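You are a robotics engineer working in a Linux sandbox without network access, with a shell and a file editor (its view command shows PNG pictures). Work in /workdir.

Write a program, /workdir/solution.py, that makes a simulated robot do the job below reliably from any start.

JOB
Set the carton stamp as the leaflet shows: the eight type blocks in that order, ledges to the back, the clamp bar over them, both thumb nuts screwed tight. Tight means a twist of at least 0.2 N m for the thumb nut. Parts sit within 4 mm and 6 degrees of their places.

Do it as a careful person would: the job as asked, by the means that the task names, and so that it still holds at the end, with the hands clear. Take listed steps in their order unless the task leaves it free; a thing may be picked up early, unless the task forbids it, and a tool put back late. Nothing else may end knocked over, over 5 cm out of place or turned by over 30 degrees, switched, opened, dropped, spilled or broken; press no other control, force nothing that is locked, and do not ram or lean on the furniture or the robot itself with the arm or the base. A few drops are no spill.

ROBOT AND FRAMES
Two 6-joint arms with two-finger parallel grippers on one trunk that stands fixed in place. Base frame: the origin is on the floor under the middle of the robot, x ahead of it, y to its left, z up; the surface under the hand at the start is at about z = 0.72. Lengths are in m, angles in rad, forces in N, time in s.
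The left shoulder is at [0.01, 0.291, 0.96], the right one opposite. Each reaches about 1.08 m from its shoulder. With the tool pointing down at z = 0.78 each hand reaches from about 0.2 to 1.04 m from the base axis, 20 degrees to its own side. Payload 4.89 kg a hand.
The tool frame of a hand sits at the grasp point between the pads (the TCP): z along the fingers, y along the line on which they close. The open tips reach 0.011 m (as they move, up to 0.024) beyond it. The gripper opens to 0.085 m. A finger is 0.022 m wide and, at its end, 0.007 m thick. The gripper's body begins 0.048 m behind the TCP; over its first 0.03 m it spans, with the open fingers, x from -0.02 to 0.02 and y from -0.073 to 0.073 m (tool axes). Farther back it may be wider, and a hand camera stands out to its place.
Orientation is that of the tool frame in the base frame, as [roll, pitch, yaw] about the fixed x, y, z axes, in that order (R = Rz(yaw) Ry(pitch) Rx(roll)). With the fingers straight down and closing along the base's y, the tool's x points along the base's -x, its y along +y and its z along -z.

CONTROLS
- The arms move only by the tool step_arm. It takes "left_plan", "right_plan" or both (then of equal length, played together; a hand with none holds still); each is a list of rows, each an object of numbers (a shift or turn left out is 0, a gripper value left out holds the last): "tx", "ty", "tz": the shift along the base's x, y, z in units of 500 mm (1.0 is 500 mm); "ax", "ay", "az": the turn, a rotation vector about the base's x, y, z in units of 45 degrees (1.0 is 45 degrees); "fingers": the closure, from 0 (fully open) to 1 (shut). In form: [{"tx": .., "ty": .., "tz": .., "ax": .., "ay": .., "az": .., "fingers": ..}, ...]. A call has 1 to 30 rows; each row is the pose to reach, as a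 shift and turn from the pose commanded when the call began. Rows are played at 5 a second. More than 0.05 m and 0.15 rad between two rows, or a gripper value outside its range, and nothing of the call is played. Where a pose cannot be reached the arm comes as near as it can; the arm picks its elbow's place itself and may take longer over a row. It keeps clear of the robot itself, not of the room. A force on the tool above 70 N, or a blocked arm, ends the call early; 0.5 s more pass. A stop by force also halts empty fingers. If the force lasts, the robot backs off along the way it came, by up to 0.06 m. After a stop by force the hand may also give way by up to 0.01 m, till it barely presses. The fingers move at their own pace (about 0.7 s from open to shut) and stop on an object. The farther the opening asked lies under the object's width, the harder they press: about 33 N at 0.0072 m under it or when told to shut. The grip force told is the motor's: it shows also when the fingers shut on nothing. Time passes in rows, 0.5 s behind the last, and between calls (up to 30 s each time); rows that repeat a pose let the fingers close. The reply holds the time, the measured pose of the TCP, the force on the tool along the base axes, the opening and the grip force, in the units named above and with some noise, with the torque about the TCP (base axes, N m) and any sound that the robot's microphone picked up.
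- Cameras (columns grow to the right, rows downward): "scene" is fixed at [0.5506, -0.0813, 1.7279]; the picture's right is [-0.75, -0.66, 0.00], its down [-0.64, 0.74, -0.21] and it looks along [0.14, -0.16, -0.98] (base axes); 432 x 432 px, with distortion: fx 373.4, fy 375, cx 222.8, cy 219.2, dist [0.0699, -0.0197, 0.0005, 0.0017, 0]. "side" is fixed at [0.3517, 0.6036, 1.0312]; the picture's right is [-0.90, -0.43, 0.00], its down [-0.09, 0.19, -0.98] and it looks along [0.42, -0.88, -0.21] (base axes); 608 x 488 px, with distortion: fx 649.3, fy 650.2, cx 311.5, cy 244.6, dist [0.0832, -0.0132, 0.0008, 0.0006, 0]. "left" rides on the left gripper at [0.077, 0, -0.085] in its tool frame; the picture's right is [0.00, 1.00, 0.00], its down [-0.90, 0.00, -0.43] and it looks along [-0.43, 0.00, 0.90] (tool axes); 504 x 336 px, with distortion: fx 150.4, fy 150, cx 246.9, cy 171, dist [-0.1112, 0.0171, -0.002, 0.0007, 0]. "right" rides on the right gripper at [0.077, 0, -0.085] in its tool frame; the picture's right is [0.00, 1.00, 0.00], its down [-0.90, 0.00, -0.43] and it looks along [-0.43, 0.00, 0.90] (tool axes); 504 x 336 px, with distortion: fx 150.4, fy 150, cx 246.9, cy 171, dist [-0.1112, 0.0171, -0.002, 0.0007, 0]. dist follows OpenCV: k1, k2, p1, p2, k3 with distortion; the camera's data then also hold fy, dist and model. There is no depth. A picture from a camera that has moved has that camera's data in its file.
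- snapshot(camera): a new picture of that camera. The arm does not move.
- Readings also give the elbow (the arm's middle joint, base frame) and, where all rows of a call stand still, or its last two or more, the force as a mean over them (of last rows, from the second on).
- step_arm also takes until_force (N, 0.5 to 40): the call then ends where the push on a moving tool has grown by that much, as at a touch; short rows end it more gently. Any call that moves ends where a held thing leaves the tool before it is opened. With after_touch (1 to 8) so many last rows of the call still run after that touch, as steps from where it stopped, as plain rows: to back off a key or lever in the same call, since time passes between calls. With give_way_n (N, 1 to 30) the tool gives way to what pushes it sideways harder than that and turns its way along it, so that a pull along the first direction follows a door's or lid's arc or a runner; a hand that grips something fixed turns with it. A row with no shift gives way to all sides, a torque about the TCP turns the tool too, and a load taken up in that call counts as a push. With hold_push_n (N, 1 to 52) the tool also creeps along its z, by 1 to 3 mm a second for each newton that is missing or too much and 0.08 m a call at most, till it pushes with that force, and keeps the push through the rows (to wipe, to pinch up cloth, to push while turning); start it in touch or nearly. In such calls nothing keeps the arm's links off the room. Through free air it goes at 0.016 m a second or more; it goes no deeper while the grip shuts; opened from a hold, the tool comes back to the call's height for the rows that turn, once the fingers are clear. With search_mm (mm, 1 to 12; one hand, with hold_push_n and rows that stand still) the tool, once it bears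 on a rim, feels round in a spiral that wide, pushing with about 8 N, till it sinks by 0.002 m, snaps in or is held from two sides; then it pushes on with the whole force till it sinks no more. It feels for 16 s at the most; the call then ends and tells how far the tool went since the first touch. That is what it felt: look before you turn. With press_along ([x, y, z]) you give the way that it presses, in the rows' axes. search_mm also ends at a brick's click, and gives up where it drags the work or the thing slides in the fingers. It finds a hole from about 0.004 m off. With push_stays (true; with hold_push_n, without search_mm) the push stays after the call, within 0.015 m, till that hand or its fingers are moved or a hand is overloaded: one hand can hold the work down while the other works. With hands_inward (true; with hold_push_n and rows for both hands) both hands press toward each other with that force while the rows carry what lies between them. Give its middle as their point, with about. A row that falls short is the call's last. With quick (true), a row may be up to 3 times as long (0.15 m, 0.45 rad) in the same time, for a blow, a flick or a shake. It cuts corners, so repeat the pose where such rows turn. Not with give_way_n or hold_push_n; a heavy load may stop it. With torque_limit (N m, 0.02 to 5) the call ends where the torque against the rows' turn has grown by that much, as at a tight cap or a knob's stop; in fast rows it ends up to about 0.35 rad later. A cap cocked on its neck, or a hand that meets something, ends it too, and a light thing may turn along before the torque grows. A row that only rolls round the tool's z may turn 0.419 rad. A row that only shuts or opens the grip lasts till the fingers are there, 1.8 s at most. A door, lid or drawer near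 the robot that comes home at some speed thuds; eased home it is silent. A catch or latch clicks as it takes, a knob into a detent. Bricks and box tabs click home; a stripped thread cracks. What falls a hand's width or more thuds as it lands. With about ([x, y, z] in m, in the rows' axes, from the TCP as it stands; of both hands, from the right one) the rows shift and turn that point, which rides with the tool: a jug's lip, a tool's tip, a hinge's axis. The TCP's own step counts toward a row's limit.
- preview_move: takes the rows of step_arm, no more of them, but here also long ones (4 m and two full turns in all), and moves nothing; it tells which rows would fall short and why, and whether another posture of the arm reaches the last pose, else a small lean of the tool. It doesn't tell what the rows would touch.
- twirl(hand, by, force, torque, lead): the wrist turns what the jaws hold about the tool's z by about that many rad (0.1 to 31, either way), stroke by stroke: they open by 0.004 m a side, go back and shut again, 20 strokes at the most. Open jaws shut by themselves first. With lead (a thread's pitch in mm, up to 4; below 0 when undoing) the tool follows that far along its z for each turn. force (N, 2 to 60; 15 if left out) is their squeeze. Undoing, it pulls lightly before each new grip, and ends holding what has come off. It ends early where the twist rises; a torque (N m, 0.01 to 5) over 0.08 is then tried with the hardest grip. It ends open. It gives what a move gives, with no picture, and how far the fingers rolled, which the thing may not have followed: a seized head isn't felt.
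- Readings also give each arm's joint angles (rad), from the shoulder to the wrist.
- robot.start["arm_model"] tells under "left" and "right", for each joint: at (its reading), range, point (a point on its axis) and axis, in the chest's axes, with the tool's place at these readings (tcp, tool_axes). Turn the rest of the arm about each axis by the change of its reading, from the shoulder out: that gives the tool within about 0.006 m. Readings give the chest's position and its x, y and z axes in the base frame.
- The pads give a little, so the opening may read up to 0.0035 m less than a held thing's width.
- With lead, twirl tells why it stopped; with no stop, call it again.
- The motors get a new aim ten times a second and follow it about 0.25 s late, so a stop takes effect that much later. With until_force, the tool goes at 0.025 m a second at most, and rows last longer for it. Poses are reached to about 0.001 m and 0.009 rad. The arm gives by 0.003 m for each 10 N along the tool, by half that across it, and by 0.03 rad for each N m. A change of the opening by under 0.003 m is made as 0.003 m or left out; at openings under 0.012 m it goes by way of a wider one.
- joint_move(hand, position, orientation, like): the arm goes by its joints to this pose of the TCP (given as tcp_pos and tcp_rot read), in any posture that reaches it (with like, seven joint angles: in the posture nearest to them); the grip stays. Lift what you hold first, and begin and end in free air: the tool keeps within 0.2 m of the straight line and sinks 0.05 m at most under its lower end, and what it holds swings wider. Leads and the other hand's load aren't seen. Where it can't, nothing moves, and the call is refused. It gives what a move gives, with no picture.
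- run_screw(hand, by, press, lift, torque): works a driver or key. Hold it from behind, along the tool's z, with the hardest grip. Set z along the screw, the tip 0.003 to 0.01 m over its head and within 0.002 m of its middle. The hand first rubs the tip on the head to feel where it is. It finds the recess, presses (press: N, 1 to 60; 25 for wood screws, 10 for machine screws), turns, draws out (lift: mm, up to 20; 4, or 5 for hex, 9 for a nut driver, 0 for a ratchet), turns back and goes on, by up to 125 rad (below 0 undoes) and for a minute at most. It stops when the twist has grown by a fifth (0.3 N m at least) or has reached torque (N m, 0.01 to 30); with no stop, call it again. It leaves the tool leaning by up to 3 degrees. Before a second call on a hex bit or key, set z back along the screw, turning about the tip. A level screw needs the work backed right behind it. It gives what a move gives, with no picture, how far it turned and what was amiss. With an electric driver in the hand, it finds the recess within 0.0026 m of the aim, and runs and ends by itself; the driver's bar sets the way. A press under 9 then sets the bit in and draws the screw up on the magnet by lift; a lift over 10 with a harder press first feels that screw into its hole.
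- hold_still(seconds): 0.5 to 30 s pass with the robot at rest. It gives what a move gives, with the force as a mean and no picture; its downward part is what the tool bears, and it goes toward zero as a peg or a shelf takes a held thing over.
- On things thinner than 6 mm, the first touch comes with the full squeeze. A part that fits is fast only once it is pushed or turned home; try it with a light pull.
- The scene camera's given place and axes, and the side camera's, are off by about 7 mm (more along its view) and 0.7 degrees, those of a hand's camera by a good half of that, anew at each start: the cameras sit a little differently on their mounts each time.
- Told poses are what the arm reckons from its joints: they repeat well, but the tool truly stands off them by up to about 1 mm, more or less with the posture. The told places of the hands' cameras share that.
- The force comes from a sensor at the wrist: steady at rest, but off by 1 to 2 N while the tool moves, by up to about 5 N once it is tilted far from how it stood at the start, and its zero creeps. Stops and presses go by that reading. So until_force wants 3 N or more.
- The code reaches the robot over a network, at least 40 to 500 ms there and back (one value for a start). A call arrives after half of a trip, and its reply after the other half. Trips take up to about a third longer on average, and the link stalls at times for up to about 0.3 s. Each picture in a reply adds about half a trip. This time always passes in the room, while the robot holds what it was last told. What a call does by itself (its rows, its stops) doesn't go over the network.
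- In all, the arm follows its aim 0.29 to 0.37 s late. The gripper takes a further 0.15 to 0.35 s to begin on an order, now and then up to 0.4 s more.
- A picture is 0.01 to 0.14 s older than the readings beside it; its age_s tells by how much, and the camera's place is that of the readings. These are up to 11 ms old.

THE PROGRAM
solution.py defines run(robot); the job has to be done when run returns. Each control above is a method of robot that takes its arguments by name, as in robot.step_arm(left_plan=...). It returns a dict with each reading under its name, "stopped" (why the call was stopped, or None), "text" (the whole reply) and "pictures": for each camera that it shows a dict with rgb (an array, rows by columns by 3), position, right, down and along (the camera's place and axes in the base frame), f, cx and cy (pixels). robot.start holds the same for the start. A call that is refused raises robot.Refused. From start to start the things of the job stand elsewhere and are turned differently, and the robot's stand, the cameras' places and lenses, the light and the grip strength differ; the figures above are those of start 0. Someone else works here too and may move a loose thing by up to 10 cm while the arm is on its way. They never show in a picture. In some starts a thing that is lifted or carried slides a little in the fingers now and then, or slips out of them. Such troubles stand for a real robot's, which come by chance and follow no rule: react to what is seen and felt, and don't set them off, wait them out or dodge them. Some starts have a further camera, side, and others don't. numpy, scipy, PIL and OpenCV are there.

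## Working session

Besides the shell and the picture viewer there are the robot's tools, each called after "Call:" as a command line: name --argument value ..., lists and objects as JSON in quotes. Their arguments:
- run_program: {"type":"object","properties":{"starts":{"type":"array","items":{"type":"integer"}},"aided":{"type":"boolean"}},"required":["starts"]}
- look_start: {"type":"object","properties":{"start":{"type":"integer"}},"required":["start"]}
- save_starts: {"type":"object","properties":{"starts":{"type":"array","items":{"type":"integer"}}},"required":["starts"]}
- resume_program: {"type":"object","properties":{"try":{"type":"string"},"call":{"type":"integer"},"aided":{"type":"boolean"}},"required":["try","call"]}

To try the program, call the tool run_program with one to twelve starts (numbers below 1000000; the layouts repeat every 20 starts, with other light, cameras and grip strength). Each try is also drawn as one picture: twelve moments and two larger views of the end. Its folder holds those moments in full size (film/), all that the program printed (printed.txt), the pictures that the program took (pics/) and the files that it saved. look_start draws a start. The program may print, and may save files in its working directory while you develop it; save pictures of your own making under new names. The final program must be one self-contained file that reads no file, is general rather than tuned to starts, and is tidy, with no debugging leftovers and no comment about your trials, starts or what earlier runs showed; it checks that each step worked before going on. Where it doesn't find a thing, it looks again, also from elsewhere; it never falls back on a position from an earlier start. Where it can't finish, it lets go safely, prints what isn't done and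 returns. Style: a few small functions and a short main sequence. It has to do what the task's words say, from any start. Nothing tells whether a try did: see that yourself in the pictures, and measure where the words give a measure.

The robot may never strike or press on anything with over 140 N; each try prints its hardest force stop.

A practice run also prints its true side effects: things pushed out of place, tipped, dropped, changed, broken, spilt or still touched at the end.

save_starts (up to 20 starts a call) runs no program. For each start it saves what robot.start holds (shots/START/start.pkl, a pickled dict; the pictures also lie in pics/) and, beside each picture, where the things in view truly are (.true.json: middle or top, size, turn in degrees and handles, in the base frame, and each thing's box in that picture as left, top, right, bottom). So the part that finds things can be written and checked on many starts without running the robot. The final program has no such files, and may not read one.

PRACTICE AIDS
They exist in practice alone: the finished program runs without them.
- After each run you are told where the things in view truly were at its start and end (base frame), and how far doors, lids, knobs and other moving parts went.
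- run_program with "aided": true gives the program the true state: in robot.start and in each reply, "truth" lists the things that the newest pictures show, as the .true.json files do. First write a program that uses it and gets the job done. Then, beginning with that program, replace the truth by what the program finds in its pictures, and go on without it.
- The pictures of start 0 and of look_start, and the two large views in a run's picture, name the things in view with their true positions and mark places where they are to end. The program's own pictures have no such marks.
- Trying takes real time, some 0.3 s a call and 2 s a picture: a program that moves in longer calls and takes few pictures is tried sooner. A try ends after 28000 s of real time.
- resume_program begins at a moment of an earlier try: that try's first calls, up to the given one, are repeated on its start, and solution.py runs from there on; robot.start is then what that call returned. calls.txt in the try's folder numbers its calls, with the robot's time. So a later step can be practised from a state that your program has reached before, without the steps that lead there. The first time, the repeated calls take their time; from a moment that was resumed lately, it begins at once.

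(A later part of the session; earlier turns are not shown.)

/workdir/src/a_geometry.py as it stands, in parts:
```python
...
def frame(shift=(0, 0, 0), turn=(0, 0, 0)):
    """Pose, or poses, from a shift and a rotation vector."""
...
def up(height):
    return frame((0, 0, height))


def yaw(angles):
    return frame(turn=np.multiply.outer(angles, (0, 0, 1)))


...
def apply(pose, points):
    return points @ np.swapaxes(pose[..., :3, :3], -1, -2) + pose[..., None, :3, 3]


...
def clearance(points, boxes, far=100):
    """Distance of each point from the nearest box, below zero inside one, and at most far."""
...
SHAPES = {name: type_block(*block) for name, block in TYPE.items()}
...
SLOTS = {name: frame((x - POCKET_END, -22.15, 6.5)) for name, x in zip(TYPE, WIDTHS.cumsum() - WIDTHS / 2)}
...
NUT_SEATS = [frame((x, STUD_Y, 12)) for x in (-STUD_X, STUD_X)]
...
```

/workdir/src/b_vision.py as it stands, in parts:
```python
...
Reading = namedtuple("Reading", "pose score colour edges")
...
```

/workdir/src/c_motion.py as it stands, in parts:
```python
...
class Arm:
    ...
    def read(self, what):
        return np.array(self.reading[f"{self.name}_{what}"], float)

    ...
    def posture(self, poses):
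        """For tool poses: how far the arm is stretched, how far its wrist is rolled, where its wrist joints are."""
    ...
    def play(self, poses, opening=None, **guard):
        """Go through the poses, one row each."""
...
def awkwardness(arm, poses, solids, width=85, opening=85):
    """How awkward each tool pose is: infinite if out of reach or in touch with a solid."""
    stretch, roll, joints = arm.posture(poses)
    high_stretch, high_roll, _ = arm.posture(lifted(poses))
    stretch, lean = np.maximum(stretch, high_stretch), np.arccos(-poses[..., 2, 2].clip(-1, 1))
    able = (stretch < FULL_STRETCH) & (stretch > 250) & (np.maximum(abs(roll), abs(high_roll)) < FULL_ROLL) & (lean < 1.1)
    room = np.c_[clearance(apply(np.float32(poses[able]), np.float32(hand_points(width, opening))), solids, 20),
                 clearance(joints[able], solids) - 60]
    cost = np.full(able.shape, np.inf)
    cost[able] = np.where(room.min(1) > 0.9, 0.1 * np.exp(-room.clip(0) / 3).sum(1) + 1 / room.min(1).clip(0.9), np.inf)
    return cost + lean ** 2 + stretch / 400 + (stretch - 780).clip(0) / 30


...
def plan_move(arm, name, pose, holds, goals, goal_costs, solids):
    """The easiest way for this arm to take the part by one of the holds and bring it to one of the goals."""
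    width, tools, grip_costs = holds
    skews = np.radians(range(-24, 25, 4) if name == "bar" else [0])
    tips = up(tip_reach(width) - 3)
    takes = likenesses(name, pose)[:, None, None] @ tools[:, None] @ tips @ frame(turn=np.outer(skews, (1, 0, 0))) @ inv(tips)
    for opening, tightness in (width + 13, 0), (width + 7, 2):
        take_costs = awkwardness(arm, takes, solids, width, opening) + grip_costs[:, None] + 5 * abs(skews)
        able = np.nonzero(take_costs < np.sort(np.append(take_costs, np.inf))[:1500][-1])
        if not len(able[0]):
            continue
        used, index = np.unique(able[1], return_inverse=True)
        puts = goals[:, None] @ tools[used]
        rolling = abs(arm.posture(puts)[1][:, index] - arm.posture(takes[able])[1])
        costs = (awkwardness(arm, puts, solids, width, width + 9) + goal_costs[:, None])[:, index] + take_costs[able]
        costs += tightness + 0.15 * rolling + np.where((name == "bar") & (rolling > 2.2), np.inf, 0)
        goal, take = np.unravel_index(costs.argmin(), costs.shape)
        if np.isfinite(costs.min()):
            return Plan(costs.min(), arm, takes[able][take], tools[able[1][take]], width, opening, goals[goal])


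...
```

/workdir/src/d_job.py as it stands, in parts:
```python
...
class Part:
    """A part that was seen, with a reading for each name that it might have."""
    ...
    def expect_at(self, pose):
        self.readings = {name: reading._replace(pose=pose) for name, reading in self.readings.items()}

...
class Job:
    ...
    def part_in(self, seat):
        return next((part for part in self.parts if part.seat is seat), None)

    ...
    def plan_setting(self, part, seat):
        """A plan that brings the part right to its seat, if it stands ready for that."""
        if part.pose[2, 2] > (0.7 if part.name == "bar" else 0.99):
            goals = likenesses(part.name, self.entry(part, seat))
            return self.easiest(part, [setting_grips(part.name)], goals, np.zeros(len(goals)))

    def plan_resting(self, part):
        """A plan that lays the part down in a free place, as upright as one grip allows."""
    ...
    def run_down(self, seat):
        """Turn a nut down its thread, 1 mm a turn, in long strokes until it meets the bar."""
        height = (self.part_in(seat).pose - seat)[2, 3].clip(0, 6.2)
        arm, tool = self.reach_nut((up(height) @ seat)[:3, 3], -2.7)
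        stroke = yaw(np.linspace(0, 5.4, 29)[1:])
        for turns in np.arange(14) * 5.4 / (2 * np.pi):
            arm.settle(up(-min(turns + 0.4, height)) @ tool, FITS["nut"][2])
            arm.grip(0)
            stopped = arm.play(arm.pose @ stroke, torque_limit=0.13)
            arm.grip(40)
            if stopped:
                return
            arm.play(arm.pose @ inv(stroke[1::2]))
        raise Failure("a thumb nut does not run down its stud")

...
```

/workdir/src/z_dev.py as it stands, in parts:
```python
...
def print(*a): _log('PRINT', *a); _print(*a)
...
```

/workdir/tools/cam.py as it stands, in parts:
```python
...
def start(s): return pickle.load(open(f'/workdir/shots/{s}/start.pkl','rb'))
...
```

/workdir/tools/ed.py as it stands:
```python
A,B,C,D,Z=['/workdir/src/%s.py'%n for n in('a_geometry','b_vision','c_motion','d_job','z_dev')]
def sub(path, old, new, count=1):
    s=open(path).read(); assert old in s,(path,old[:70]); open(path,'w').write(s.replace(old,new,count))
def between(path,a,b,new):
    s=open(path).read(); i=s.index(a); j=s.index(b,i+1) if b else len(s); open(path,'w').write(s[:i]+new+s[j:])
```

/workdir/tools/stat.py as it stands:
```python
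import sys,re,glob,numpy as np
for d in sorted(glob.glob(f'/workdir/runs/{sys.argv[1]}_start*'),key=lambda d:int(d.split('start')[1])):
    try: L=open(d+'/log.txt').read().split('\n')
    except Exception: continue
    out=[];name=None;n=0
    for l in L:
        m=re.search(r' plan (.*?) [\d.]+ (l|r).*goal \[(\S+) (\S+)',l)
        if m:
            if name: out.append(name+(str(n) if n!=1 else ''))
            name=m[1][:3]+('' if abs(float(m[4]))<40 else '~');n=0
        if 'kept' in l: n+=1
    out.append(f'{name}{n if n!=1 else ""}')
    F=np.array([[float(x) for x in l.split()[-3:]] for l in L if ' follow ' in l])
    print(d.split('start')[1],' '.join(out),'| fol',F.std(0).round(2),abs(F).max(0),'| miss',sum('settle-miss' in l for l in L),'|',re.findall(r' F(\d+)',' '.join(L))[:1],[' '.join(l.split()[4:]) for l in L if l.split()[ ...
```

```bash
cd /workdir; python tools/stat.py 015; head -1 runs/015_start14/log.txt; grep -n "plan bar" runs/015_start14/log.txt | head -2; awk '/plan bar/{f=1} f' runs/015_start14/log.txt | grep -v stroke | cut -c1-190
```

```text
14 arr L~ L I~ I G A~ A R F win bar nut~ nut~ nut~ nut~ nut~ nut~ nut~ nut~ nut~ nut~ nut~ nut~ nut~ nut~ nut~ nut~ nut~ nut~ nut~ nut~ nut~ nut~0 nut~ nut~ nut nut | fol [0.71 0.55 0.16] [1.7  1.4  0.34] | miss 0 | ['40'] ['0.28 0.14 2', '0.28 0.14 2'] ['2881']
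c0 p0 t0 1.16.1 2.3.5 4.12.0 3.13.15 
131:c513 p193 t1102 plan bar 5.5 right [140.4 82.2 4.8|t180.0 y-0.2] w12/25 goal [0.0 14.2 12.0|t0.0 y0.0]
c513 p193 t1102 plan bar 5.5 right [140.4 82.2 4.8|t180.0 y-0.2] w12/25 goal [0.0 14.2 12.0|t0.0 y0.0]
c515 p194 t1113 e61 track bar (0.3 -0.6 0.0|0.0 0.2 0.0) q0.99 e0.84 w25.4 
c517 p194 t1118 feel [140.8 82.2 4.6|t179.8 y-0.3] free [ 0.7  0.  -0.4] [-0.01  0.11  0.01]
c522 p196 t1125 follow r 1.7 -0.0 0.02
c522 p196 t1125 e62 track bar (-0.5 -0.2 -0.1|0.0 -0.6 0.2) q0.97 e0.75 w12.1 kept (-0.3 -0.1 0.1 e0.83 F40
c526 p196 t1135 feel [10.1 14.2 32.4|t179.8 y0.1] touch [ 0.9  1.1 -0.1] [-0.18  0.14  0.03]
c536 p200 t1151 follow r 0.0 0.3 0.12
c536 p200 t1151 e63 rec bar [-1.0 14.1 11.0|t0.0 y-0.1] v4 q0.97 e0.87 
c545 p204 t1178 e64 rec nut [-312.5 54.5 -33.0|t180.0 y-98.9] v4 q0.58 e0.72 
c545 p204 t1178 plan nut 27.2 left [-312.6 54.6 -10.3|t165.0 y122.5] w25/38 goal [0.0 -220.0 -33.0|t180.0 y-90.0]
c547 p205 t1184 e65 track nut (0.2 -0.7 -0.0|0.1 0.0 -0.0) q0.97 e0.65 w38.6 
c549 p205 t1190 feel [-312.7 54.1 -10.4|t164.9 y122.6] free [-1.1  0.4  0.6] [-0.09 -0.17 -0.06]
c556 p208 t1201 e66 track nut (0.6 -0.3 -0.8|0.0 0.8 -0.0) q0.89 e0.74 w25.4 kept (0.7 -0.3 -0.4 e0.74 F39
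c558 p208 t1209 feel [0.2 -220.0 -9.6|t164.8 y89.7] touch [-0.1  0.5  1.1] [-0.07 -0.02 -0.04]
c568 p212 t1224 e67 rec nut [0.2 -219.7 -33.0|t180.0 y56.9] v4 q0.89 e0.76 
c568 p212 t1224 plan nut 26.7 left [0.3 -219.6 -10.3|t165.0 y-132.6] w25/38 goal [0.0 -220.0 -33.0|t180.0 y-135.0]
c570 p213 t1233 e68 track nut (0.2 0.2 0.0|-0.0 -0.1 -0.0) q0.86 e0.67 w38.2 
c573 p213 t1240 feel [0.6 -219.7 -9.7|t164.9 y-132.6] free [-0.7  1.9  1.3] [-0.21 -0.08 -0.04]
c580 p216 t1248 e69 track nut (-0.9 0.3 0.9|0.0 -3.6 0.0) q0.76 e0.71 w26.1 kept (-0.1 0.2 0.0 e0.61 F40
c582 p216 t1256 feel [0.5 -219.9 -9.9|t164.9 y-135.0] touch [-0.5  1.4  1.7] [-0.17 -0.06 -0.04]
c592 p220 t1271 e70 rec nut [-0.6 -220.2 -33.0|t180.0 y-134.5] v4 q0.90 e0.73 
c592 p220 t1271 plan nut 26.7 left [-0.5 -220.1 -10.3|t165.0 y-127.4] w25/38 goal [0.0 -220.0 -33.0|t180.0 y-135.0]
c594 p221 t1278 e71 track nut (-0.8 -0.0 -0.0|0.0 -0.1 -0.0) q0.78 e0.70 w37.8 
c596 p221 t1283 feel [-0.5 -220.4 -9.9|t165.1 y-127.4] free [-0.3  2.   1.5] [-0.22  0.   -0.06]
c603 p224 t1292 e72 track nut (-1.1 0.3 0.9|-0.0 -3.7 -0.0) q0.77 e0.72 w25.7 kept (-0.2 0.3 -0.1 e0.61 F40
c605 p224 t1300 feel [-0.6 -220.5 -10.0|t164.8 y-135.2] touch [-0.3  1.4  1.9] [-0.16 -0.04 -0.03]
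c615 p228 t1316 e73 rec nut [-1.3 -220.8 -33.0|t180.0 y-134.7] v4 q0.90 e0.72 
c615 p228 t1316 plan nut 26.7 left [-1.2 -220.7 -10.3|t165.0 y-130.8] w25/38 goal [0.0 -220.0 -33.0|t180.0 y-135.0]
c617 p229 t1322 e74 track nut (-1.0 0.1 -0.0|0.0 -0.1 -0.0) q0.83 e0.65 w38.6 
c622 p229 t1331 feel [-0.9 -219.5 -10.0|t164.9 y-130.5] free [-0.7  1.5  1.3] [-0.16 -0.08 -0.05]
c629 p232 t1340 e75 track nut (-0.9 0.4 0.8|-0.0 -3.4 -0.0) q0.77 e0.75 w25.4 kept (-0.1 0.3 -0.0 e0.65 F40
c631 p232 t1348 feel [0.9 -219.8 -9.5|t165.1 y-134.7] touch [-0.1  1.7  1.3] [-0.24 -0.07 -0.05]
c641 p236 t1363 e76 rec nut [-0.6 -220.3 -33.0|t180.0 y-135.5] v4 q0.89 e0.69 
c641 p236 t1363 plan nut 26.7 left [-0.5 -220.2 -10.3|t165.0 y-127.4] w25/38 goal [0.0 -220.0 -33.0|t180.0 y-135.0]
c643 p237 t1370 e77 track nut (-0.8 -0.1 -0.0|0.0 -0.1 -0.0) q0.83 e0.61 w37.8 
c645 p237 t1375 feel [-0.6 -219.9 -10.6|t165.1 y-127.3] free [-0.4  1.6  1.3] [-0.2  -0.05 -0.07]
c652 p240 t1383 e78 track nut (-1.4 0.1 0.1|-0.0 -3.1 -0.0) q0.78 e0.76 w25.7 kept (-0.5 0.0 -0.6 e0.73 F40
c654 p240 t1392 feel [0.3 -219.7 -10.3|t164.8 y-134.9] touch [-0.8  1.4  1.5] [-0.17 -0.11 -0.04]
c664 p244 t1407 e79 rec nut [-0.5 -219.6 -33.0|t180.0 y-137.9] v4 q0.90 e0.70 
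c664 p244 t1407 plan nut 26.7 left [-0.4 -219.5 -10.3|t165.0 y43.7] w25/38 goal [0.0 -220.0 -33.0|t180.0 y-135.0]
c667 p245 t1420 e80 track nut (-0.2 -0.7 0.0|0.0 0.0 -0.0) q0.98 e0.64 w38.6 
c669 p245 t1425 feel [0.3 -220.0 -10.1|t164.9 y44.0] free [-0.5  1.5  1.2] [-0.16 -0.05 -0.03]
c676 p248 t1434 e81 track nut (-0.4 -0.2 -0.5|0.0 2.1 0.0) q0.90 e0.69 w25.7 kept (-0.1 -0.2 -0.1 e0.70 F40
c678 p248 t1442 feel [0.1 -219.5 -9.9|t165.0 y45.0] touch [-0.7  0.9  1.3] [-0.1  -0.11 -0.04]
c688 p252 t1457 e82 rec nut [0.6 -219.5 -33.0|t180.0 y-135.0] v4 q0.92 e0.72 
c688 p252 t1457 plan nut 26.7 left [0.7 -219.4 -10.3|t165.0 y-129.9] w25/38 goal [0.0 -220.0 -33.0|t180.0 y-135.0]
c690 p253 t1467 e83 track nut (-0.5 0.8 -0.0|0.0 -0.1 -0.0) q0.78 e0.62 w38.6 
c693 p253 t1474 feel [0.5 -219.0 -10.3|t165.1 y-129.8] free [-0.6  1.3  1.3] [-0.14 -0.07 -0.04]
c700 p256 t1483 e84 track nut (-1.0 0.2 0.3|-0.0 -3.6 -0.0) q0.80 e0.75 w25.7 kept (-0.3 0.1 -0.4 e0.64 F39
c702 p256 t1491 feel [-0.3 -220.3 -10.4|t164.8 y-134.9] touch [-0.4  1.4  1.3] [-0.15 -0.06 -0.04]
c712 p260 t1506 e85 rec nut [-1.0 -220.7 -33.0|t180.0 y-135.0] v4 q0.89 e0.70 
c712 p260 t1506 plan nut 26.7 left [-0.9 -220.6 -10.3|t165.0 y-130.7] w25/38 goal [0.0 -220.0 -33.0|t180.0 y-135.0]
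c714 p261 t1513 e86 track nut (-1.3 0.3 -0.0|0.0 -0.1 0.0) q0.88 e0.58 w38.6 
c716 p261 t1518 feel [-0.3 -219.8 -10.3|t165.0 y-131.0] free [-1.   1.   0.9] [-0.11 -0.14 -0.02]
c723 p264 t1527 e87 track nut (-1.3 0.1 1.0|-0.0 -3.6 -0.0) q0.80 e0.74 w26.1 kept (-0.1 0.1 -0.1 e0.65 F40
c725 p264 t1535 feel [0.4 -220.2 -10.3|t165.0 y-134.9] touch [-0.4  1.   1.8] [-0.13 -0.06 -0.03]
c735 p268 t1550 e88 rec nut [-0.7 -220.5 -33.0|t180.0 y-103.0] v4 q0.90 e0.74 
c735 p268 t1550 plan nut 26.7 left [-0.6 -220.4 -10.3|t165.0 y-129.0] w25/38 goal [0.0 -220.0 -33.0|t180.0 y-135.0]
c737 p269 t1557 e89 track nut (-0.8 -0.5 -0.0|0.1 -0.1 0.0) q0.85 e0.63 w38.6 
c741 p269 t1565 feel [0.3 -219.9 -10.7|t165.1 y-129.1] free [-0.4  0.8  0.9] [-0.09 -0.04 -0.04]
c748 p272 t1573 e90 track nut (-0.7 0.3 0.4|-0.0 -3.4 0.0) q0.80 e0.75 w26.1 kept (-0.1 0.3 -0.2 e0.64 F40
c750 p272 t1581 feel [-0.0 -221.0 -10.3|t165.2 y-135.3] touch [-0.5  1.   1.9] [-0.12 -0.1  -0.04]
c760 p276 t1597 e91 rec nut [-1.2 -221.5 -33.0|t180.0 y-135.2] v4 q0.90 e0.72 
c760 p276 t1597 plan nut 26.7 left [-1.1 -221.5 -10.3|t165.0 y38.8] w25/38 goal [0.0 -220.0 -33.0|t180.0 y-135.0]
c763 p277 t1608 e92 track nut (0.0 -0.1 -0.0|-0.0 0.0 0.0) q0.97 e0.65 w38.2 
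c765 p277 t1614 feel [-0.5 -221.9 -10.2|t165.0 y38.9] free [-0.7  1.2  1.1] [-0.13 -0.09 -0.03]
c772 p280 t1622 e93 track nut (-0.1 -0.0 -0.8|0.0 2.1 0.0) q0.89 e0.68 w26.1 kept (0.2 -0.0 -0.2 e0.70 F40
c774 p280 t1630 feel [0.3 -219.4 -10.0|t164.9 y45.0] touch [-0.3  1.3  2.6] [-0.15 -0.03 -0.04]
c784 p284 t1646 e94 rec nut [0.5 -219.0 -33.0|t180.0 y-135.5] v4 q0.91 e0.75 
c784 p284 t1646 plan nut 26.7 left [0.6 -218.9 -10.3|t165.0 y44.7] w25/38 goal [0.0 -220.0 -33.0|t180.0 y-135.0]
c786 p285 t1651 e95 track nut (0.8 0.2 -0.0|0.0 0.1 -0.0) q0.99 e0.68 w38.6 
c788 p285 t1656 feel [0.4 -219.7 -10.6|t165.0 y45.0] free [0. 1. 1.] [-0.12  0.01 -0.05]
c795 p288 t1665 e96 track nut (-0.6 -0.1 -1.6|0.0 1.7 0.0) q0.89 e0.68 w26.1 kept (0.1 -0.0 -0.3 e0.71 F40
c797 p288 t1673 feel [0.4 -219.7 -10.6|t165.0 y44.5] touch [-0.7  1.   1.9] [-0.11 -0.11 -0.02]
c807 p292 t1688 e97 rec nut [0.5 -219.1 -33.0|t180.0 y-135.4] v4 q0.91 e0.74 
c807 p292 t1688 plan nut 26.7 left [0.6 -219.0 -10.3|t165.0 y-133.0] w25/38 goal [0.0 -220.0 -33.0|t180.0 y-135.0]
c809 p293 t1698 e98 track nut (0.0 0.4 0.0|0.0 -0.1 0.0) q0.86 e0.65 w38.6 
c811 p293 t1703 feel [0.5 -219.2 -9.6|t165.1 y-132.7] free [-1.   1.4  1.1] [-0.17 -0.14 -0.02]
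c818 p296 t1712 e99 track nut (-1.1 0.2 1.1|-0.0 -3.6 -0.0) q0.76 e0.69 w26.1 kept (-0.2 0.2 -0.1 e0.59 F39
c820 p296 t1720 feel [-0.2 -219.5 -9.4|t165.0 y-135.1] touch [-0.9  1.2  0.9] [-0.17 -0.2   0.  ]
c830 p300 t1735 e100 rec nut [-1.0 -219.6 -33.0|t180.0 y-135.2] v4 q0.89 e0.73 
c830 p300 t1735 plan nut 26.7 left [-0.9 -219.5 -10.3|t165.0 y-131.2] w25/38 goal [0.0 -220.0 -33.0|t180.0 y-135.0]
c832 p301 t1743 e101 track nut (-0.5 0.0 0.0|0.0 -0.1 -0.0) q0.83 e0.62 w37.8 
c835 p301 t1749 feel [0.3 -219.0 -10.8|t165.2 y-131.3] free [-0.7  1.4  1. ] [-0.17 -0.12 -0.03]
c842 p304 t1758 e102 track nut (-0.9 0.1 0.3|-0.0 -4.0 0.0) q0.81 e0.77 w26.1 kept (-0.3 0.0 -0.4 e0.64 F40
c844 p304 t1766 feel [0.0 -220.3 -10.6|t164.9 y-134.9] touch [-0.6  0.8  1. ] [-0.09 -0.13 -0.01]
c854 p308 t1781 e103 rec nut [-1.1 -220.6 -33.0|t180.0 y-135.1] v4 q0.90 e0.75 
c854 p308 t1781 plan nut 26.7 left [-1.0 -220.5 -10.3|t165.0 y43.3] w25/38 goal [0.0 -220.0 -33.0|t180.0 y-135.0]
c857 p309 t1792 e104 track nut (0.2 -0.2 0.0|0.0 0.0 0.0) q0.96 e0.58 w38.6 
c860 p309 t1799 feel [-0.9 -220.6 -10.1|t164.9 y43.6] free [-0.5  1.6  1.1] [-0.18 -0.07 -0.03]
c867 p312 t1808 e105 track nut (-0.3 -0.5 -1.1|-0.0 1.6 0.0) q0.89 e0.71 w26.1 kept (0.1 -0.5 -0.2 e0.71 F39
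c869 p312 t1816 feel [0.4 -219.5 -9.9|t164.8 y45.2] touch [0.  1.7 1.4] [-0.2  -0.03 -0.05]
c879 p316 t1832 e106 rec nut [0.6 -219.4 -33.0|t180.0 y-35.9] v4 q0.91 e0.73 
c879 p316 t1832 plan nut 26.7 left [0.7 -219.3 -10.3|t165.0 y-141.0] w25/38 goal [0.0 -220.0 -33.0|t180.0 y-135.0]
c881 p317 t1842 e107 track nut (-0.0 -0.4 -0.0|0.1 0.0 0.0) q0.80 e0.59 w38.6 
c884 p317 t1848 feel [0.4 -219.4 -10.7|t165.2 y-140.9] free [-0.9  1.5  1.2] [-0.16 -0.15 -0.02]
c891 p320 t1857 e108 track nut (-1.4 0.1 -0.3|-0.0 -3.3 0.0) q0.78 e0.75 w26.1 kept (-0.5 0.0 -0.6 e0.65 F40
c893 p320 t1866 feel [-0.3 -221.0 -10.3|t165.1 y-134.8] touch [-0.6  1.5  1.6] [-0.18 -0.13 -0.04]
c903 p324 t1881 e109 rec nut [-1.1 -221.2 -33.0|t180.0 y-91.7] v4 q0.91 e0.74 
c903 p324 t1881 plan nut 26.7 left [-1.0 -221.1 -10.3|t165.0 y-132.6] w25/38 goal [0.0 -220.0 -33.0|t180.0 y-135.0]
c905 p325 t1887 e110 track nut (-0.6 -0.4 -0.0|0.1 -0.1 -0.0) q0.79 e0.69 w38.2 
c907 p325 t1892 feel [-0.5 -220.0 -10.0|t165.0 y-132.6] free [-0.6  1.6  1.3] [-0.16 -0.1  -0.02]
c914 p328 t1901 e111 track nut (-0.9 0.1 1.0|-0.0 -3.2 0.0) q0.78 e0.74 w26.1 kept (0.0 0.2 0.1 e0.63 F40
c916 p328 t1909 feel [-0.4 -221.0 -9.6|t164.9 y-135.1] touch [-1.   1.4  1.6] [-0.16 -0.14 -0.02]
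c926 p332 t1924 e112 rec nut [-1.2 -221.4 -33.0|t180.0 y-135.0] v4 q0.90 e0.68 
c926 p332 t1924 plan nut 26.7 left [-1.1 -221.3 -10.3|t165.0 y43.4] w25/38 goal [0.0 -220.0 -33.0|t180.0 y45.0]
c929 p333 t1935 e113 track nut (0.2 0.0 -0.0|0.0 0.0 0.0) q0.96 e0.65 w38.2 
c931 p333 t1941 feel [-0.8 -221.5 -10.7|t164.9 y43.1] free [-0.8  1.4  0.6] [-0.15 -0.13 -0.02]
c938 p336 t1949 e114 track nut (0.3 0.1 -1.2|0.0 -2.3 -0.0) q0.89 e0.70 w26.1 kept (-0.3 0.1 -0.3 e0.70 F40
c940 p336 t1958 feel [0.4 -219.4 -10.6|t164.6 y44.7] touch [-0.7  1.   1.5] [-0.13 -0.15 -0.02]
c950 p340 t1973 e115 rec nut [0.9 -219.3 -33.0|t180.0 y-3.3] v4 q0.92 e0.71 
c950 p340 t1973 plan nut 26.7 left [0.9 -219.2 -10.3|t165.0 y-130.5] w25/38 goal [0.0 -220.0 -33.0|t180.0 y-135.0]
c952 p341 t1982 e116 track nut (-0.3 -1.1 -0.0|-0.0 0.1 -0.0) q0.86 e0.64 w38.2 
c956 p341 t1990 feel [0.5 -217.9 -10.4|t164.7 y-130.6] free [-1.2  1.   1. ] [-0.11 -0.19  0.02]
c963 p344 t1999 e117 track nut (-0.6 0.2 0.6|-0.1 -3.2 0.0) q0.77 e0.73 w26.1 kept (-0.0 0.3 -0.1 e0.62 F40
c965 p344 t2007 feel [0.3 -219.7 -9.9|t164.9 y-134.7] touch [-0.8  1.7  1.6] [-0.19 -0.12 -0.04]
c975 p348 t2022 e118 rec nut [-1.1 -220.6 -33.0|t180.0 y-112.5] v4 q0.90 e0.76 
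c975 p348 t2022 plan nut 26.7 left [-1.0 -220.5 -10.3|t165.0 y45.8] w25/38 goal [0.0 -220.0 -33.0|t180.0 y-135.0]
c978 p349 t2035 e119 track nut (-0.1 -0.7 0.0|-0.0 -0.0 0.0) q0.96 e0.71 w38.2 
c980 p349 t2040 feel [-0.3 -220.1 -10.9|t165.0 y45.9] free [-0.9  1.4  0.5] [-0.16 -0.15 -0.01]
c987 p352 t2048 e120 track nut (0.2 0.1 -1.2|-0.0 2.4 -0.0) q0.90 e0.67 w26.1 kept (0.5 0.2 -0.3 e0.66 F40
c989 p352 t2057 feel [1.0 -219.3 -10.6|t165.1 y45.1] touch [-0.4  1.5  0.8] [-0.2  -0.12 -0.03]
c999 p356 t2072 e121 rec nut [0.7 -219.7 -33.0|t180.0 y63.0] v4 q0.92 e0.71 
c999 p356 t2072 plan nut 26.7 left [0.8 -219.6 -10.3|t165.0 y39.7] w25/38 goal [0.0 -220.0 -33.0|t180.0 y-135.0]
c1001 p357 t2079 e122 track nut (-0.6 -0.0 -0.0|-0.0 0.0 0.0) q0.97 e0.69 w38.6 
c1003 p357 t2084 feel [0.0 -219.3 -10.4|t164.8 y39.5] free [-1.1  1.6  0.8] [-0.16 -0.18 -0.01]
c1010 p360 t2092 e123 track nut (-0.0 -0.0 -1.0|-0.0 2.1 0.0) q0.89 e0.71 w25.7 kept (0.3 -0.0 -0.3 e0.69 F40
c1012 p360 t2101 feel [0.4 -219.8 -9.9|t164.9 y45.1] touch [-0.5  1.1  1.5] [-0.1  -0.11 -0.01]
c1022 p364 t2116 e124 rec nut [0.9 -219.4 -33.0|t180.0 y-49.5] v4 q0.92 e0.73 
c1022 p364 t2116 plan nut 26.7 left [1.0 -219.3 -10.3|t165.0 y40.1] w25/38 goal [0.0 -220.0 -33.0|t180.0 y-135.0]
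c1024 p365 t2123 e125 track nut (-0.1 0.7 0.0|0.0 0.0 -0.0) q0.97 e0.62 w38.6 
c1027 p365 t2130 feel [0.2 -219.8 -10.8|t164.8 y40.1] free [-1.   1.6  0.7] [-0.2  -0.16  0.  ]
c1034 p368 t2138 e126 track nut (-0.4 -0.1 -1.5|-0.0 1.6 0.0) q0.90 e0.68 w25.4 kept (0.2 -0.1 -0.3 e0.71 F40
c1036 p368 t2146 feel [0.5 -219.0 -9.2|t164.9 y44.8] touch [-0.2  1.7  1.4] [-0.23 -0.1  -0.04]
c1046 p372 t2161 e127 rec nut [0.6 -218.8 -33.0|t180.0 y-135.3] v4 q0.90 e0.76 
c1046 p372 t2161 plan nut 26.7 left [0.7 -218.7 -10.3|t165.0 y-131.6] w25/38 goal [0.0 -220.0 -33.0|t180.0 y-135.0]
c1048 p373 t2172 e128 track nut (0.3 0.8 -0.0|0.0 -0.1 0.0) q0.78 e0.64 w38.2 
c1050 p373 t2177 feel [0.1 -218.9 -10.4|t164.9 y-131.8] free [-0.7  1.4  0.6] [-0.18 -0.12 -0.02]
c1052 p373 t2180 STOP step_arm stopped in row 6 (left hand): the held thing left the tool; the commanded pose is now the measured one
c1052 p373 t2180 PRINT nut: the part slipped out of the fingers; looking again
c1060 p377 t2196 follow l -0.4 -0.5 -0.11
c1060 p377 t2196 e129 rec bar [0.5 14.6 11.0|t0.0 y-0.1] v4 q0.98 e0.78 
c1068 p381 t2215 e130 rec nut [-0.9 -216.4 -31.0|t170.8 y-105.3] v4 q0.73 e0.62 
c1068 p381 t2215 plan nut 17.2 right [12.9 -225.6 -13.6|t129.2 y146.2] w25/38 goal [0.0 -220.0 -26.3|t90.0 y90.0]
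c1071 p382 t2229 e131 track nut (1.3 1.4 0.0|-0.1 -0.1 0.0) q0.94 e0.68 w38.6 
c1075 p382 t2237 feel [12.5 -225.8 -13.5|t129.3 y146.1] free [ 2.2 -0.7 -0.6] [0.12 0.15 0.24]
c1082 p385 t2249 e132 track nut (3.0 -0.3 0.9|-0.0 5.4 0.0) q0.63 e0.70 w23.8 kept (0.7 -0.1 -0.2 e0.58 F40
c1084 p385 t2256 feel [-0.4 -235.0 -2.8|t150.1 y-90.3] touch [0.5 1.2 1.3] [-0.19  0.13 -0.07]
c1094 p389 t2271 e133 rec nut [-3.7 -220.6 -26.7|t90.3 y5.5] v4 q0.78 e0.86 
c1094 p389 t2271 plan nut 8.1 left [-5.0 -202.4 -7.4|t149.7 y94.0] w25/38 goal [0.0 -220.0 -33.0|t0.0 y-90.0]
c1097 p390 t2288 e134 track nut (0.1 2.0 -0.3|0.0 -0.1 -0.0) q0.67 e0.78 w38.6 
c1101 p390 t2296 feel [-5.4 -201.7 -7.1|t149.7 y94.1] free [-0.9  1.2 -0.2] [-0.18 -0.15  0.09]
c1108 p393 t2307 e135 track nut (0.0 0.1 -0.7|0.0 -1.8 0.0) q0.96 e0.88 w25.4 kept (0.1 0.1 -0.1 e0.87 F40
c1110 p393 t2316 STOP step_arm stopped in row 12 (left hand): the arm was blocked (forearm on something outside); the commanded pose is now t
c1110 p393 t2316 feel [0.7 -239.2 3.1|t119.7 y90.5] touch [-0.6  1.9 -1.6] [-0.11 -0.17 -0.28]
c1120 p397 t2332 e136 rec nut [0.8 -221.9 -33.0|t0.0 y-90.1] v4 q0.83 e0.88 
c1120 p397 t2332 plan nut 7.3 left [0.8 -221.9 -12.6|t180.0 y88.9] w25/38 goal [-124.0 14.2 12.0|t0.0 y105.0]
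c1122 p398 t2336 e137 track nut (0.3 -0.0 0.0|0.0 -0.0 0.0) q0.92 e0.93 w38.2 
c1124 p398 t2341 feel [0.9 -222.1 -13.3|t179.8 y88.9] free [-1.1  0.8  0.2] [-0.13 -0.21 -0.01]
c1131 p401 t2352 follow l 1.4 -1.2 0.15
c1131 p401 t2352 e138 track nut (-0.4 -0.2 0.6|0.0 -0.8 0.0) q0.64 e0.92 w25.4 kept (-0.5 -0.2 0.4 e0.92 F40
c1134 p401 t2358 feel [-124.8 15.2 37.4|t179.7 y105.0] touch [-0.9  0.4  0.8] [-0.02 -0.19  0.01]
c1144 p405 t2373 follow l -0.9 1.3 0.08
c1144 p405 t2373 e139 rec nut [-124.0 14.2 17.9|t1.9 y0.5] v4 q0.76 e0.81 
c1153 p409 t2394 e140 rec nut [294.8 -35.5 -33.0|t0.0 y37.9] v4 q0.83 e0.84 
c1153 p409 t2394 plan nut 7.5 right [294.8 -35.5 -12.6|t180.0 y177.0] w25/38 goal [124.0 14.2 12.0|t0.0 y-165.0]
c1155 p410 t2401 e141 track nut (-0.4 0.6 0.0|-0.0 -0.0 0.0) q0.93 e0.86 w37.8 
c1157 p410 t2406 feel [294.0 -35.3 -12.7|t179.9 y177.2] free [ 1.3  0.7 -0.3] [-0.11  0.21  0.02]
c1164 p413 t2416 follow r -0.1 -0.9 -0.04
c1164 p413 t2416 e142 track nut (-0.6 -0.4 0.2|0.0 2.1 -0.0) q0.87 e0.78 w26.1 kept (-0.3 -0.4 0.4 e0.79 F40
c1172 p413 t2429 feel [123.3 14.0 38.0|t179.9 y-164.8] touch [ 0.7 -0.2  0.3] [0.04 0.14 0.01]
c1182 p417 t2445 follow r -0.4 0.1 -0.33
c1182 p417 t2445 e143 rec nut [124.2 14.9 18.6|t2.9 y-1.3] v4 q0.83 e0.82 
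c1185 p417 t2459 feel [124.5 13.8 38.8|t179.7 y75.4] free [ 1.3  0.4 -1. ] [-0.06  0.2   0.01]
c1226 p417 t2579 STOP step_arm stopped in row 3 (right hand): the torque grew by the amount asked; the commanded pose is now the measured one
c1231 p417 t2596 feel [-123.7 14.3 38.7|t180.0 y51.9] free [-1.  1.  0.] [-0.14 -0.22 -0.01]
c1274 p417 t2722 STOP step_arm stopped in row 3 (left hand): the torque grew by the amount asked; the commanded pose is now the measured one
c1279 p417 t2732 feel [-123.0 14.2 32.1|t179.9 y-17.0] free [-1.3  0.8 -0.7] [-0.13 -0.23 -0.01]
c1280 p417 t2747 STOP twirl the twist at the wrist rose to the torque asked for
c1280 p417 t2747 twirl 0.28 0.14 2
c1285 p417 t2757 feel [-123.7 14.1 31.9|t179.8 y-16.6] free [-1.   0.8 -0.2] [-0.13 -0.2  -0.02]
c1292 p417 t2763 probe 0.00:123.0 0.04:123.0 0.28:122.0
c1296 p417 t2777 feel [123.2 14.1 32.6|t179.7 y6.8] free [ 1.4 -0.3  0. ] [0.05 0.23 0.03]
c1297 p417 t2791 STOP twirl the twist at the wrist rose to the torque asked for
c1297 p417 t2791 twirl 0.28 0.14 2
c1302 p417 t2800 feel [124.1 14.3 32.3|t179.7 y6.7] free [ 1.4 -0.1 -0.7] [0.01 0.22 0.02]
c1323 p417 t2816 probe 0.00:162.0 -0.03:162.0 0.18:161.0 0.17:161.0 0.14:161.0 0.06:161.0 0.14:161.0 0.18:161.0 0.20:161.0 0.29:160.0
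c1331 p421 t2830 follow r -1.2 0.5 0.28
c1331 p421 t2830 e144 rec nut [125.7 13.5 15.3|t174.3 y149.1] v4 q0.79 e0.55 
c1331 p421 t2830 PRINT Not finished: 'nut' is not down in its place
c1332 p421 t2837 time 2881 {'Tplay': 2211, 'T__init__': 5, 'Tcalibrate': 3, 'Tweigh': 41, 'Trecognise': 155, 'Ttrack': 46, 'Tsurvey': 126, 'Teasiest': 54, 'Tsettle': 152, 'Tfeel': 264, 'Ttig
```

```bash
cd /workdir && grep -n "^ *1110\b" runs/015_start14/calls.txt | cut -c1-600; ls runs/015_start14; cat tools/t6.py | head -50; awk '/plan bar/{exit} 1' runs/015_start14/log.txt | grep -E " (rec|plan|survey|cal) " | cut -c1-130 | tail -42 | head -30
```

```text
1110:1110 2315.8 s step_arm
calls.txt
dump.pkl
film
film.png
log.txt
pics
printed.txt
solution.py
exec(open('/workdir/tools/off.py').read())
def _p(T): return '[%.0f %.0f %.0f|t%.0f y%.0f]' % (*T[:3, 3], np.degrees(np.arccos(np.clip(T[2, 2], -1, 1))), np.degrees(np.arctan2(T[1, 0], T[0, 0])))
class R: start=pickle.load(open('shots/0/start.pkl','rb'))
A=pickle.load(open('tools/arms9.pkl','rb'))
for s in S9[int(sys.argv[1])::2]:
    V,TR=load9(s); assert find_board(V[0]) is not None; V=[v for v in V if v.tag=='survey']; job=Job(R)
    for a in job.arms: a.__dict__.update(A[s,a.name])
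    t=time.time(); job.discover(V); print('start',s,len(job.parts),'t%.0f'%(time.time()-t),'wrong:',[(p.name,_p(p.pose)) for p in job.parts if min(norm(err(k,p.pose,TR[k])[0]) for k in TR if k[:3]==p.name[:3])>3])
    for name,seat in [*SLOTS.items(),('bar',BAR_SEAT),*[('nut',q) for q in NUT_SEATS]]:
        c=[p for p in job.parts if p.name==name and p.seat is None]
        if not c: print('  missing',name); continue
        p=min(c,key=lambda p:norm((p.pose-seat)[:3,3]))
        for i in range(4):
            t=time.time(); pl=job.plan_setting(p,seat)
            if pl:
                if name=='bar' and pl.take[2,2]>-.999: print('  bar',_p(pl.take))
                break
            pl=job.plan_resting(p); print('  ',name,_p(p.pose),'->',pl and (pl.arm.name[0],'%.1f'%pl.cost,_p(pl.take),int(pl.width),int(pl.opening),_p(pl.goal),_p(pl.goal@pl.grip)[-10:]),'t%.0f'%(time.time()-t))
            if not pl: break
            p.readings[name]=p.readings[name]._replace(pose=pl.goal)
        p.readings[name]=p.readings[name]._replace(pose=seat); p.seat=seat
c81 p39 t155 e9 rec nut [-312.4 54.7 -33.0|t180.0 y26.2] v6 q0.85 e0.72 
c81 p39 t155 e10 rec nut [294.1 -35.7 -33.0|t0.0 y37.5] v6 q0.75 e0.83 
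c81 p39 t155 survey ['L', 'wine glass', 'I', 'R', 'A', 'F', 'G', 'arrows', 'bar', 'nut', 'nut']
c90 p43 t204 e11 rec arrows [111.7 -87.7 -13.5|t0.0 y1.3] v4 q0.71 e0.80 wine glass-277
c90 p43 t204 plan arrows 5.2 right [111.7 -87.7 7.7|t180.0 y1.3] w28/41 goal [-70.2 -22.1 6.5|t0.0 y0.0]
c116 p50 t263 e14 rec arrows [-72.9 -21.9 6.5|t0.0 y-0.2] v4 q0.70 e0.72 wine glass-268
c124 p54 t280 e15 rec L [45.1 -185.3 -30.0|t90.0 y-130.8] v4 q0.84 e0.84 F-182
c124 p54 t280 plan L 7.1 left [31.3 -198.4 -9.0|t150.0 y-136.7] w28/41 goal [-30.0 -220.0 -25.5|t0.0 y0.0]
c147 p62 t334 e18 rec L [-29.6 -220.2 -25.5|t0.0 y-1.0] v4 q0.72 e0.81 F-290
c147 p62 t334 plan L 5.1 left [-25.6 -220.2 -4.3|t180.0 y-1.0] w28/41 goal [-46.9 -22.1 6.5|t0.0 y0.0]
c173 p70 t385 e21 rec L [-49.7 -21.7 6.5|t0.0 y-0.4] v4 q0.67 e0.74 I-161
c182 p74 t408 e22 rec I [288.4 -109.5 -15.5|t31.2 y-113.0] v4 q0.77 e0.88 L-315
c182 p74 t408 plan I 4.4 right [299.4 -112.4 5.5|t152.4 y59.9] w28/41 goal [-30.0 -220.0 -25.5|t0.0 y-90.0]
c205 p82 t462 e25 rec I [-30.6 -219.1 -25.5|t0.0 y-90.8] v4 q0.70 e0.93 L-353
c205 p82 t462 plan I 5.4 right [-30.7 -225.6 -4.3|t180.0 y-90.8] w28/41 goal [-31.2 -22.1 6.5|t0.0 y0.0]
c232 p90 t521 e28 rec I [-33.6 -21.9 6.5|t0.0 y0.8] v4 q0.66 e0.78 L-151
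c241 p94 t544 e29 rec G [-241.9 -196.0 -25.5|t0.0 y-38.5] v4 q0.67 e0.77 R-221
c241 p94 t544 plan G 5.0 left [-240.4 -197.2 -4.3|t180.0 y-38.5] w28/41 goal [-13.1 -22.1 6.5|t0.0 y0.0]
c266 p102 t596 e32 rec G [-16.0 -22.4 6.5|t0.0 y0.1] v4 q0.66 e0.79 R-226
c275 p106 t618 e33 rec A [201.6 -194.8 -27.0|t90.0 y34.1] v4 q0.81 e0.76 wine glass-81
c275 p106 t618 plan A 6.0 right [206.2 -216.0 -9.5|t135.0 y-77.7] w28/41 goal [-30.0 -220.0 -25.5|t0.0 y180.0]
c298 p114 t669 e36 rec A [-30.9 -219.9 -25.5|t0.0 y179.3] v4 q0.80 e0.89 R-286
c298 p114 t669 plan A 5.5 right [-31.9 -219.9 -4.3|t180.0 y-0.7] w28/41 goal [10.0 -22.1 6.5|t0.0 y0.0]
c329 p122 t732 e39 rec A [6.3 -22.2 6.5|t0.0 y-0.1] v4 q0.76 e0.79 R-284
c338 p126 t755 e40 rec R [-196.4 -92.6 -13.5|t0.0 y-165.7] v4 q0.78 e0.71 G-218
c338 p126 t755 plan R 5.7 left [-198.8 -93.2 7.7|t180.0 y14.3] w28/41 goal [31.8 -22.1 6.5|t0.0 y0.0]
c368 p133 t824 e43 rec R [29.1 -22.5 6.5|t0.0 y0.5] v4 q0.76 e0.79 F-224
c376 p137 t838 e44 rec F [-60.6 -92.0 -13.5|t0.0 y31.3] v4 q0.72 e0.78 R-51
c376 p137 t838 plan F 5.6 right [-58.1 -90.4 7.7|t180.0 y31.3] w28/41 goal [52.6 -22.1 6.5|t0.0 y0.0]
c401 p145 t886 e47 rec F [49.1 -21.8 6.5|t0.0 y0.3] v4 q0.63 e0.77 R-60
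```

```bash
cd /workdir && export OMP_NUM_THREADS=1 OPENBLAS_NUM_THREADS=1 && python - <<'E'
exec(open('tools/ed.py').read())
sub(C,"""        able = np.nonzero(take_costs < np.sort(np.append(take_costs, np.inf))[:1500][-1])
""","""        able = np.nonzero(take_costs < take_costs.min((0, 2), keepdims=True) + 0.5)
""")
sub(C,"clearance(joints[able], solids) - 60]","clearance(joints[able], solids, 120) - 95]")
sub(D,"""            if stopped:
                return
            arm.play(arm.pose @ inv(stroke[1::2]))""","""            if stopped:
                return nut.expect_at(seat)
            arm.play(arm.pose @ inv(stroke[1::2]))""")
sub(D,"""        height = (self.part_in(seat).pose - seat)[2, 3].clip(0, 6.2)
""","""        nut = self.part_in(seat)
        height = (nut.pose - seat)[2, 3].clip(0, 6.2)
""")
E
cat > tools/t13.py <<'E'
exec(open('/workdir/tools/off.py').read())
def _p(T): return '[%.0f %.0f %.0f|t%.0f y%.0f]' % (*T[:3, 3], np.degrees(np.arccos(np.clip(T[2, 2], -1, 1))), np.degrees(np.arctan2(T[1, 0], T[0, 0])))
class R: start=pickle.load(open('shots/0/start.pkl','rb'))
rng=np.random.default_rng(int(sys.argv[1]))
for sx,sy in [((725,-18),(875,-118))[int(sys.argv[1])%2]]:
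  for name in ('nut','I','arrows'):
    for turn in [(0,np.pi,0),(np.pi/2,0,0),(0,np.pi/2,0),(-1.97,0,0)][:2 if name=='nut' else 4]:
      for place in ((0,-220,-39),(200,100,-27),(-330,40,-39)):
        job=Job(R)
        for a in job.arms: a.base=inv(frame((sx,sy,759),(0,0,-np.pi/2)))
        side=frame(turn=turn); pose=frame(place)@up(-apply(side,SHAPES[name].corners)[:,2].min())@yaw(rng.uniform(0,6.28))@side
        p=Part({name:Reading(pose,1,1,1)}); job.parts=[p]; seat=SLOTS.get(name,NUT_SEATS[0]); out=[]; t=time.time()
        for i in range(5):
            if job.plan_setting(p,seat): break
            pl=job.plan_resting(p)
            if not pl: out.append('NONE'); break
            out.append('%s%.0f w%d l%.0f>%.0f t%.0f'%(pl.arm.name[0],pl.cost,pl.width,*[np.degrees(np.arccos(x.clip(-1,1))) for x in (-pl.take[2,2],-(pl.goal@pl.grip)[2,2],pl.goal[2,2])]))
            p.expect_at(pl.goal)
        print(sx,name,_p(pose),'; '.join(out),'%.0fs'%(time.time()-t))
E
python tools/t13.py 0 > /tmp/a.txt & python tools/t13.py 1 > /tmp/b.txt; wait; cat /tmp/a.txt /tmp/b.txt
python - <<'E'
exec(open('/workdir/tools/off.py').read())
class R: start=pickle.load(open('shots/14/start.pkl','rb'))
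a=Arm(R,'left'); a.base=inv(frame((824,-20,759),(0,0,-np.pi/2)))
T=frame((0.7,-239.2,3.1))@frame(turn=(np.radians(60.3),0,0))@yaw(np.pi/2)@frame(turn=(np.pi,0,0)); print(_p(T),a.posture(T), apply(T,np.array([[77,0,-85.]])))
E
```

```text
725 nut [0 -220 -33|t180 y49] r18 w25 l60>30 t90; r8 w25 l30>60 t0 9s
725 nut [200 100 -21|t180 y-83] r19 w25 l60>30 t90; r8 w25 l30>60 t0 7s
725 nut [-330 40 -33|t180 y-165] l19 w25 l60>30 t90; r8 w25 l30>60 t0 7s
725 nut [0 -220 -26|t90 y6] r7 w25 l30>60 t0 7s
725 nut [200 100 -14|t90 y-67] r7 w25 l30>60 t0 3s
725 nut [-330 40 -26|t90 y-32] l7 w25 l30>60 t0 5s
725 I [0 -220 -23|t180 y38] r15 w13 l45>45 t90; l5 w13 l45>45 t0 4s
725 I [200 100 -11|t180 y82] r15 w13 l45>45 t90; l6 w13 l45>45 t0 2s
725 I [-330 40 -23|t180 y16] l15 w13 l30>60 t90; r5 w13 l45>45 t0 2s
725 I [0 -220 -25|t90 y-24] r5 w13 l45>45 t0 1s
725 I [200 100 -13|t90 y-66] r6 w13 l45>45 t0 2s
725 I [-330 40 -25|t90 y1] l6 w13 l45>45 t0 1s
725 I [0 -220 -32|t90 y-51] r7 w28 l45>45 t0 0s
725 I [200 100 -20|t90 y12] r7 w28 l60>30 t0 0s
725 I [-330 40 -32|t90 y-97] l7 w28 l45>45 t0 0s
725 I [0 -220 -21|t113 y63] l18 w29 l37>60 t90; r7 w28 l45>45 t0 1s
725 I [200 100 -9|t113 y-49] r18 w29 l37>60 t90; r7 w28 l45>45 t0 1s
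725 I [-330 40 -21|t113 y-165] l18 w29 l37>60 t90; r7 w28 l45>45 t0 1s
725 arrows [0 -220 -23|t180 y-72] l15 w28 l45>45 t90; r6 w28 l45>45 t0 4s
725 arrows [200 100 -11|t180 y-28] r15 w28 l45>45 t90; l5 w28 l45>45 t0 3s
725 arrows [-330 40 -23|t180 y-170] l24 w28 l15>15 t180; r15 w28 l45>45 t90; l6 w28 l45>45 t0 2s
725 arrows [0 -220 -25|t90 y45] r5 w28 l45>45 t0 1s
725 arrows [200 100 -13|t90 y-119] r7 w28 l30>60 t0 1s
725 arrows [-330 40 -25|t90 y-127] l6 w28 l45>45 t0 1s
725 arrows [0 -220 -25|t90 y-139] r6 w28 l30>60 t0 1s
725 arrows [200 100 -13|t90 y138] r14 w29 l0>0 t90; l6 w28 l45>45 t0 2s
725 arrows [-330 40 -25|t90 y-1] l6 w28 l30>60 t0 0s
725 arrows [0 -220 -21|t113 y-7] r16 w29 l49>45 t90; l6 w28 l45>45 t0 2s
725 arrows [200 100 -9|t113 y-113] r7 w28 l53>60 t0 0s
725 arrows [-330 40 -21|t113 y-126] l16 w29 l49>45 t90; l6 w28 l45>45 t0 2s
875 nut [0 -220 -33|t180 y4] r19 w25 l60>30 t90; r8 w25 l45>45 t0; r5 w25 l15>15 t0; r5 w25 l15>15 t0; r5 w25 l15>15 t0 14s
875 nut [200 100 -21|t180 y162] r19 w25 l60>30 t90; r8 w25 l45>45 t0; r5 w25 l15>15 t0; r5 w25 l15>15 t0; r5 w25 l15>15 t0 13s
875 nut [-330 40 -33|t180 y-128] l19 w25 l60>30 t90; r8 w25 l45>45 t0; r5 w25 l15>15 t0; r5 w25 l15>15 t0; r5 w25 l15>15 t0 12s
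875 nut [0 -220 -26|t90 y-19] r7 w25 l30>60 t0; r5 w25 l15>15 t0; r5 w25 l15>15 t0; r5 w25 l15>15 t0; r5 w25 l15>15 t0 12s
875 nut [200 100 -14|t90 y112] r15 w12 l15>15 t90; r8 w25 l30>60 t0; r5 w25 l15>15 t0; r5 w25 l15>15 t0; r5 w25 l15>15 t0 15s
875 nut [-330 40 -26|t90 y152] l15 w25 l15>15 t90; r8 w25 l30>60 t0; r5 w25 l15>15 t0; r5 w25 l15>15 t0; r5 w25 l15>15 t0 16s
875 I [0 -220 -23|t180 y118] r15 w13 l45>45 t90; r6 w13 l45>45 t0 2s
875 I [200 100 -11|t180 y-33] r16 w13 l45>45 t90; r6 w13 l45>45 t0 1s
875 I [-330 40 -23|t180 y18] l16 w13 l45>45 t90; r6 w13 l45>45 t0 2s
875 I [0 -220 -25|t90 y10] r6 w13 l45>45 t0 1s
875 I [200 100 -13|t90 y-89] r15 w29 l15>15 t90; r6 w13 l45>45 t0 2s
875 I [-330 40 -25|t90 y-166] l15 w13 l15>15 t90; r6 w13 l45>45 t0 1s
875 I [0 -220 -32|t90 y119] r8 w28 l45>45 t0 0s
875 I [200 100 -20|t90 y-76] r8 w28 l45>45 t0 0s
875 I [-330 40 -32|t90 y109] l16 w29 l0>0 t90; r8 w28 l45>45 t0 0s
875 I [0 -220 -21|t113 y163] r9 w13 l53>60 t0 1s
875 I [200 100 -9|t113 y48] r19 w29 l49>45 t90; r8 w28 l45>45 t0 0s
875 I [-330 40 -21|t113 y145] l10 w13 l53>60 t0 0s
875 arrows [0 -220 -23|t180 y-107] r16 w28 l45>45 t90; r6 w28 l45>45 t0 4s
875 arrows [200 100 -11|t180 y-86] NONE 0s
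875 arrows [-330 40 -23|t180 y90] l25 w28 l0>0 t180; r15 w28 l45>45 t90; r6 w28 l45>45 t0 2s
875 arrows [0 -220 -25|t90 y101] r6 w28 l45>45 t0 1s
875 arrows [200 100 -13|t90 y175] r15 w28 l15>15 t90; r6 w28 l45>45 t0 1s
875 arrows [-330 40 -25|t90 y-7] l6 w28 l45>45 t0 0s
875 arrows [0 -220 -25|t90 y-14] r6 w28 l45>45 t0 1s
875 arrows [200 100 -13|t90 y-99] r6 w28 l45>45 t0 0s
875 arrows [-330 40 -25|t90 y-165] l7 w28 l45>45 t0 0s
875 arrows [0 -220 -21|t113 y100] r9 w28 l53>60 t0 0s
875 arrows [200 100 -9|t113 y58] r17 w29 l49>45 t90; r6 w28 l45>45 t0 1s
875 arrows [-330 40 -21|t113 y-11] l26 w28 l37>30 t180; r15 w28 l45>45 t90; r6 w28 l45>45 t0 2s
[0.7 -239.2 3.1|t119.7 y90.0] (np.float64(490.9361367645129), np.float64(2.7469454185108955), array([[   0.7 , -449.41,  123.  ],
       [ -37.75, -495.15,   42.81],
       [-140.32, -408.92,   42.81]])) [[   0.7  -274.88  112.1 ]]
```

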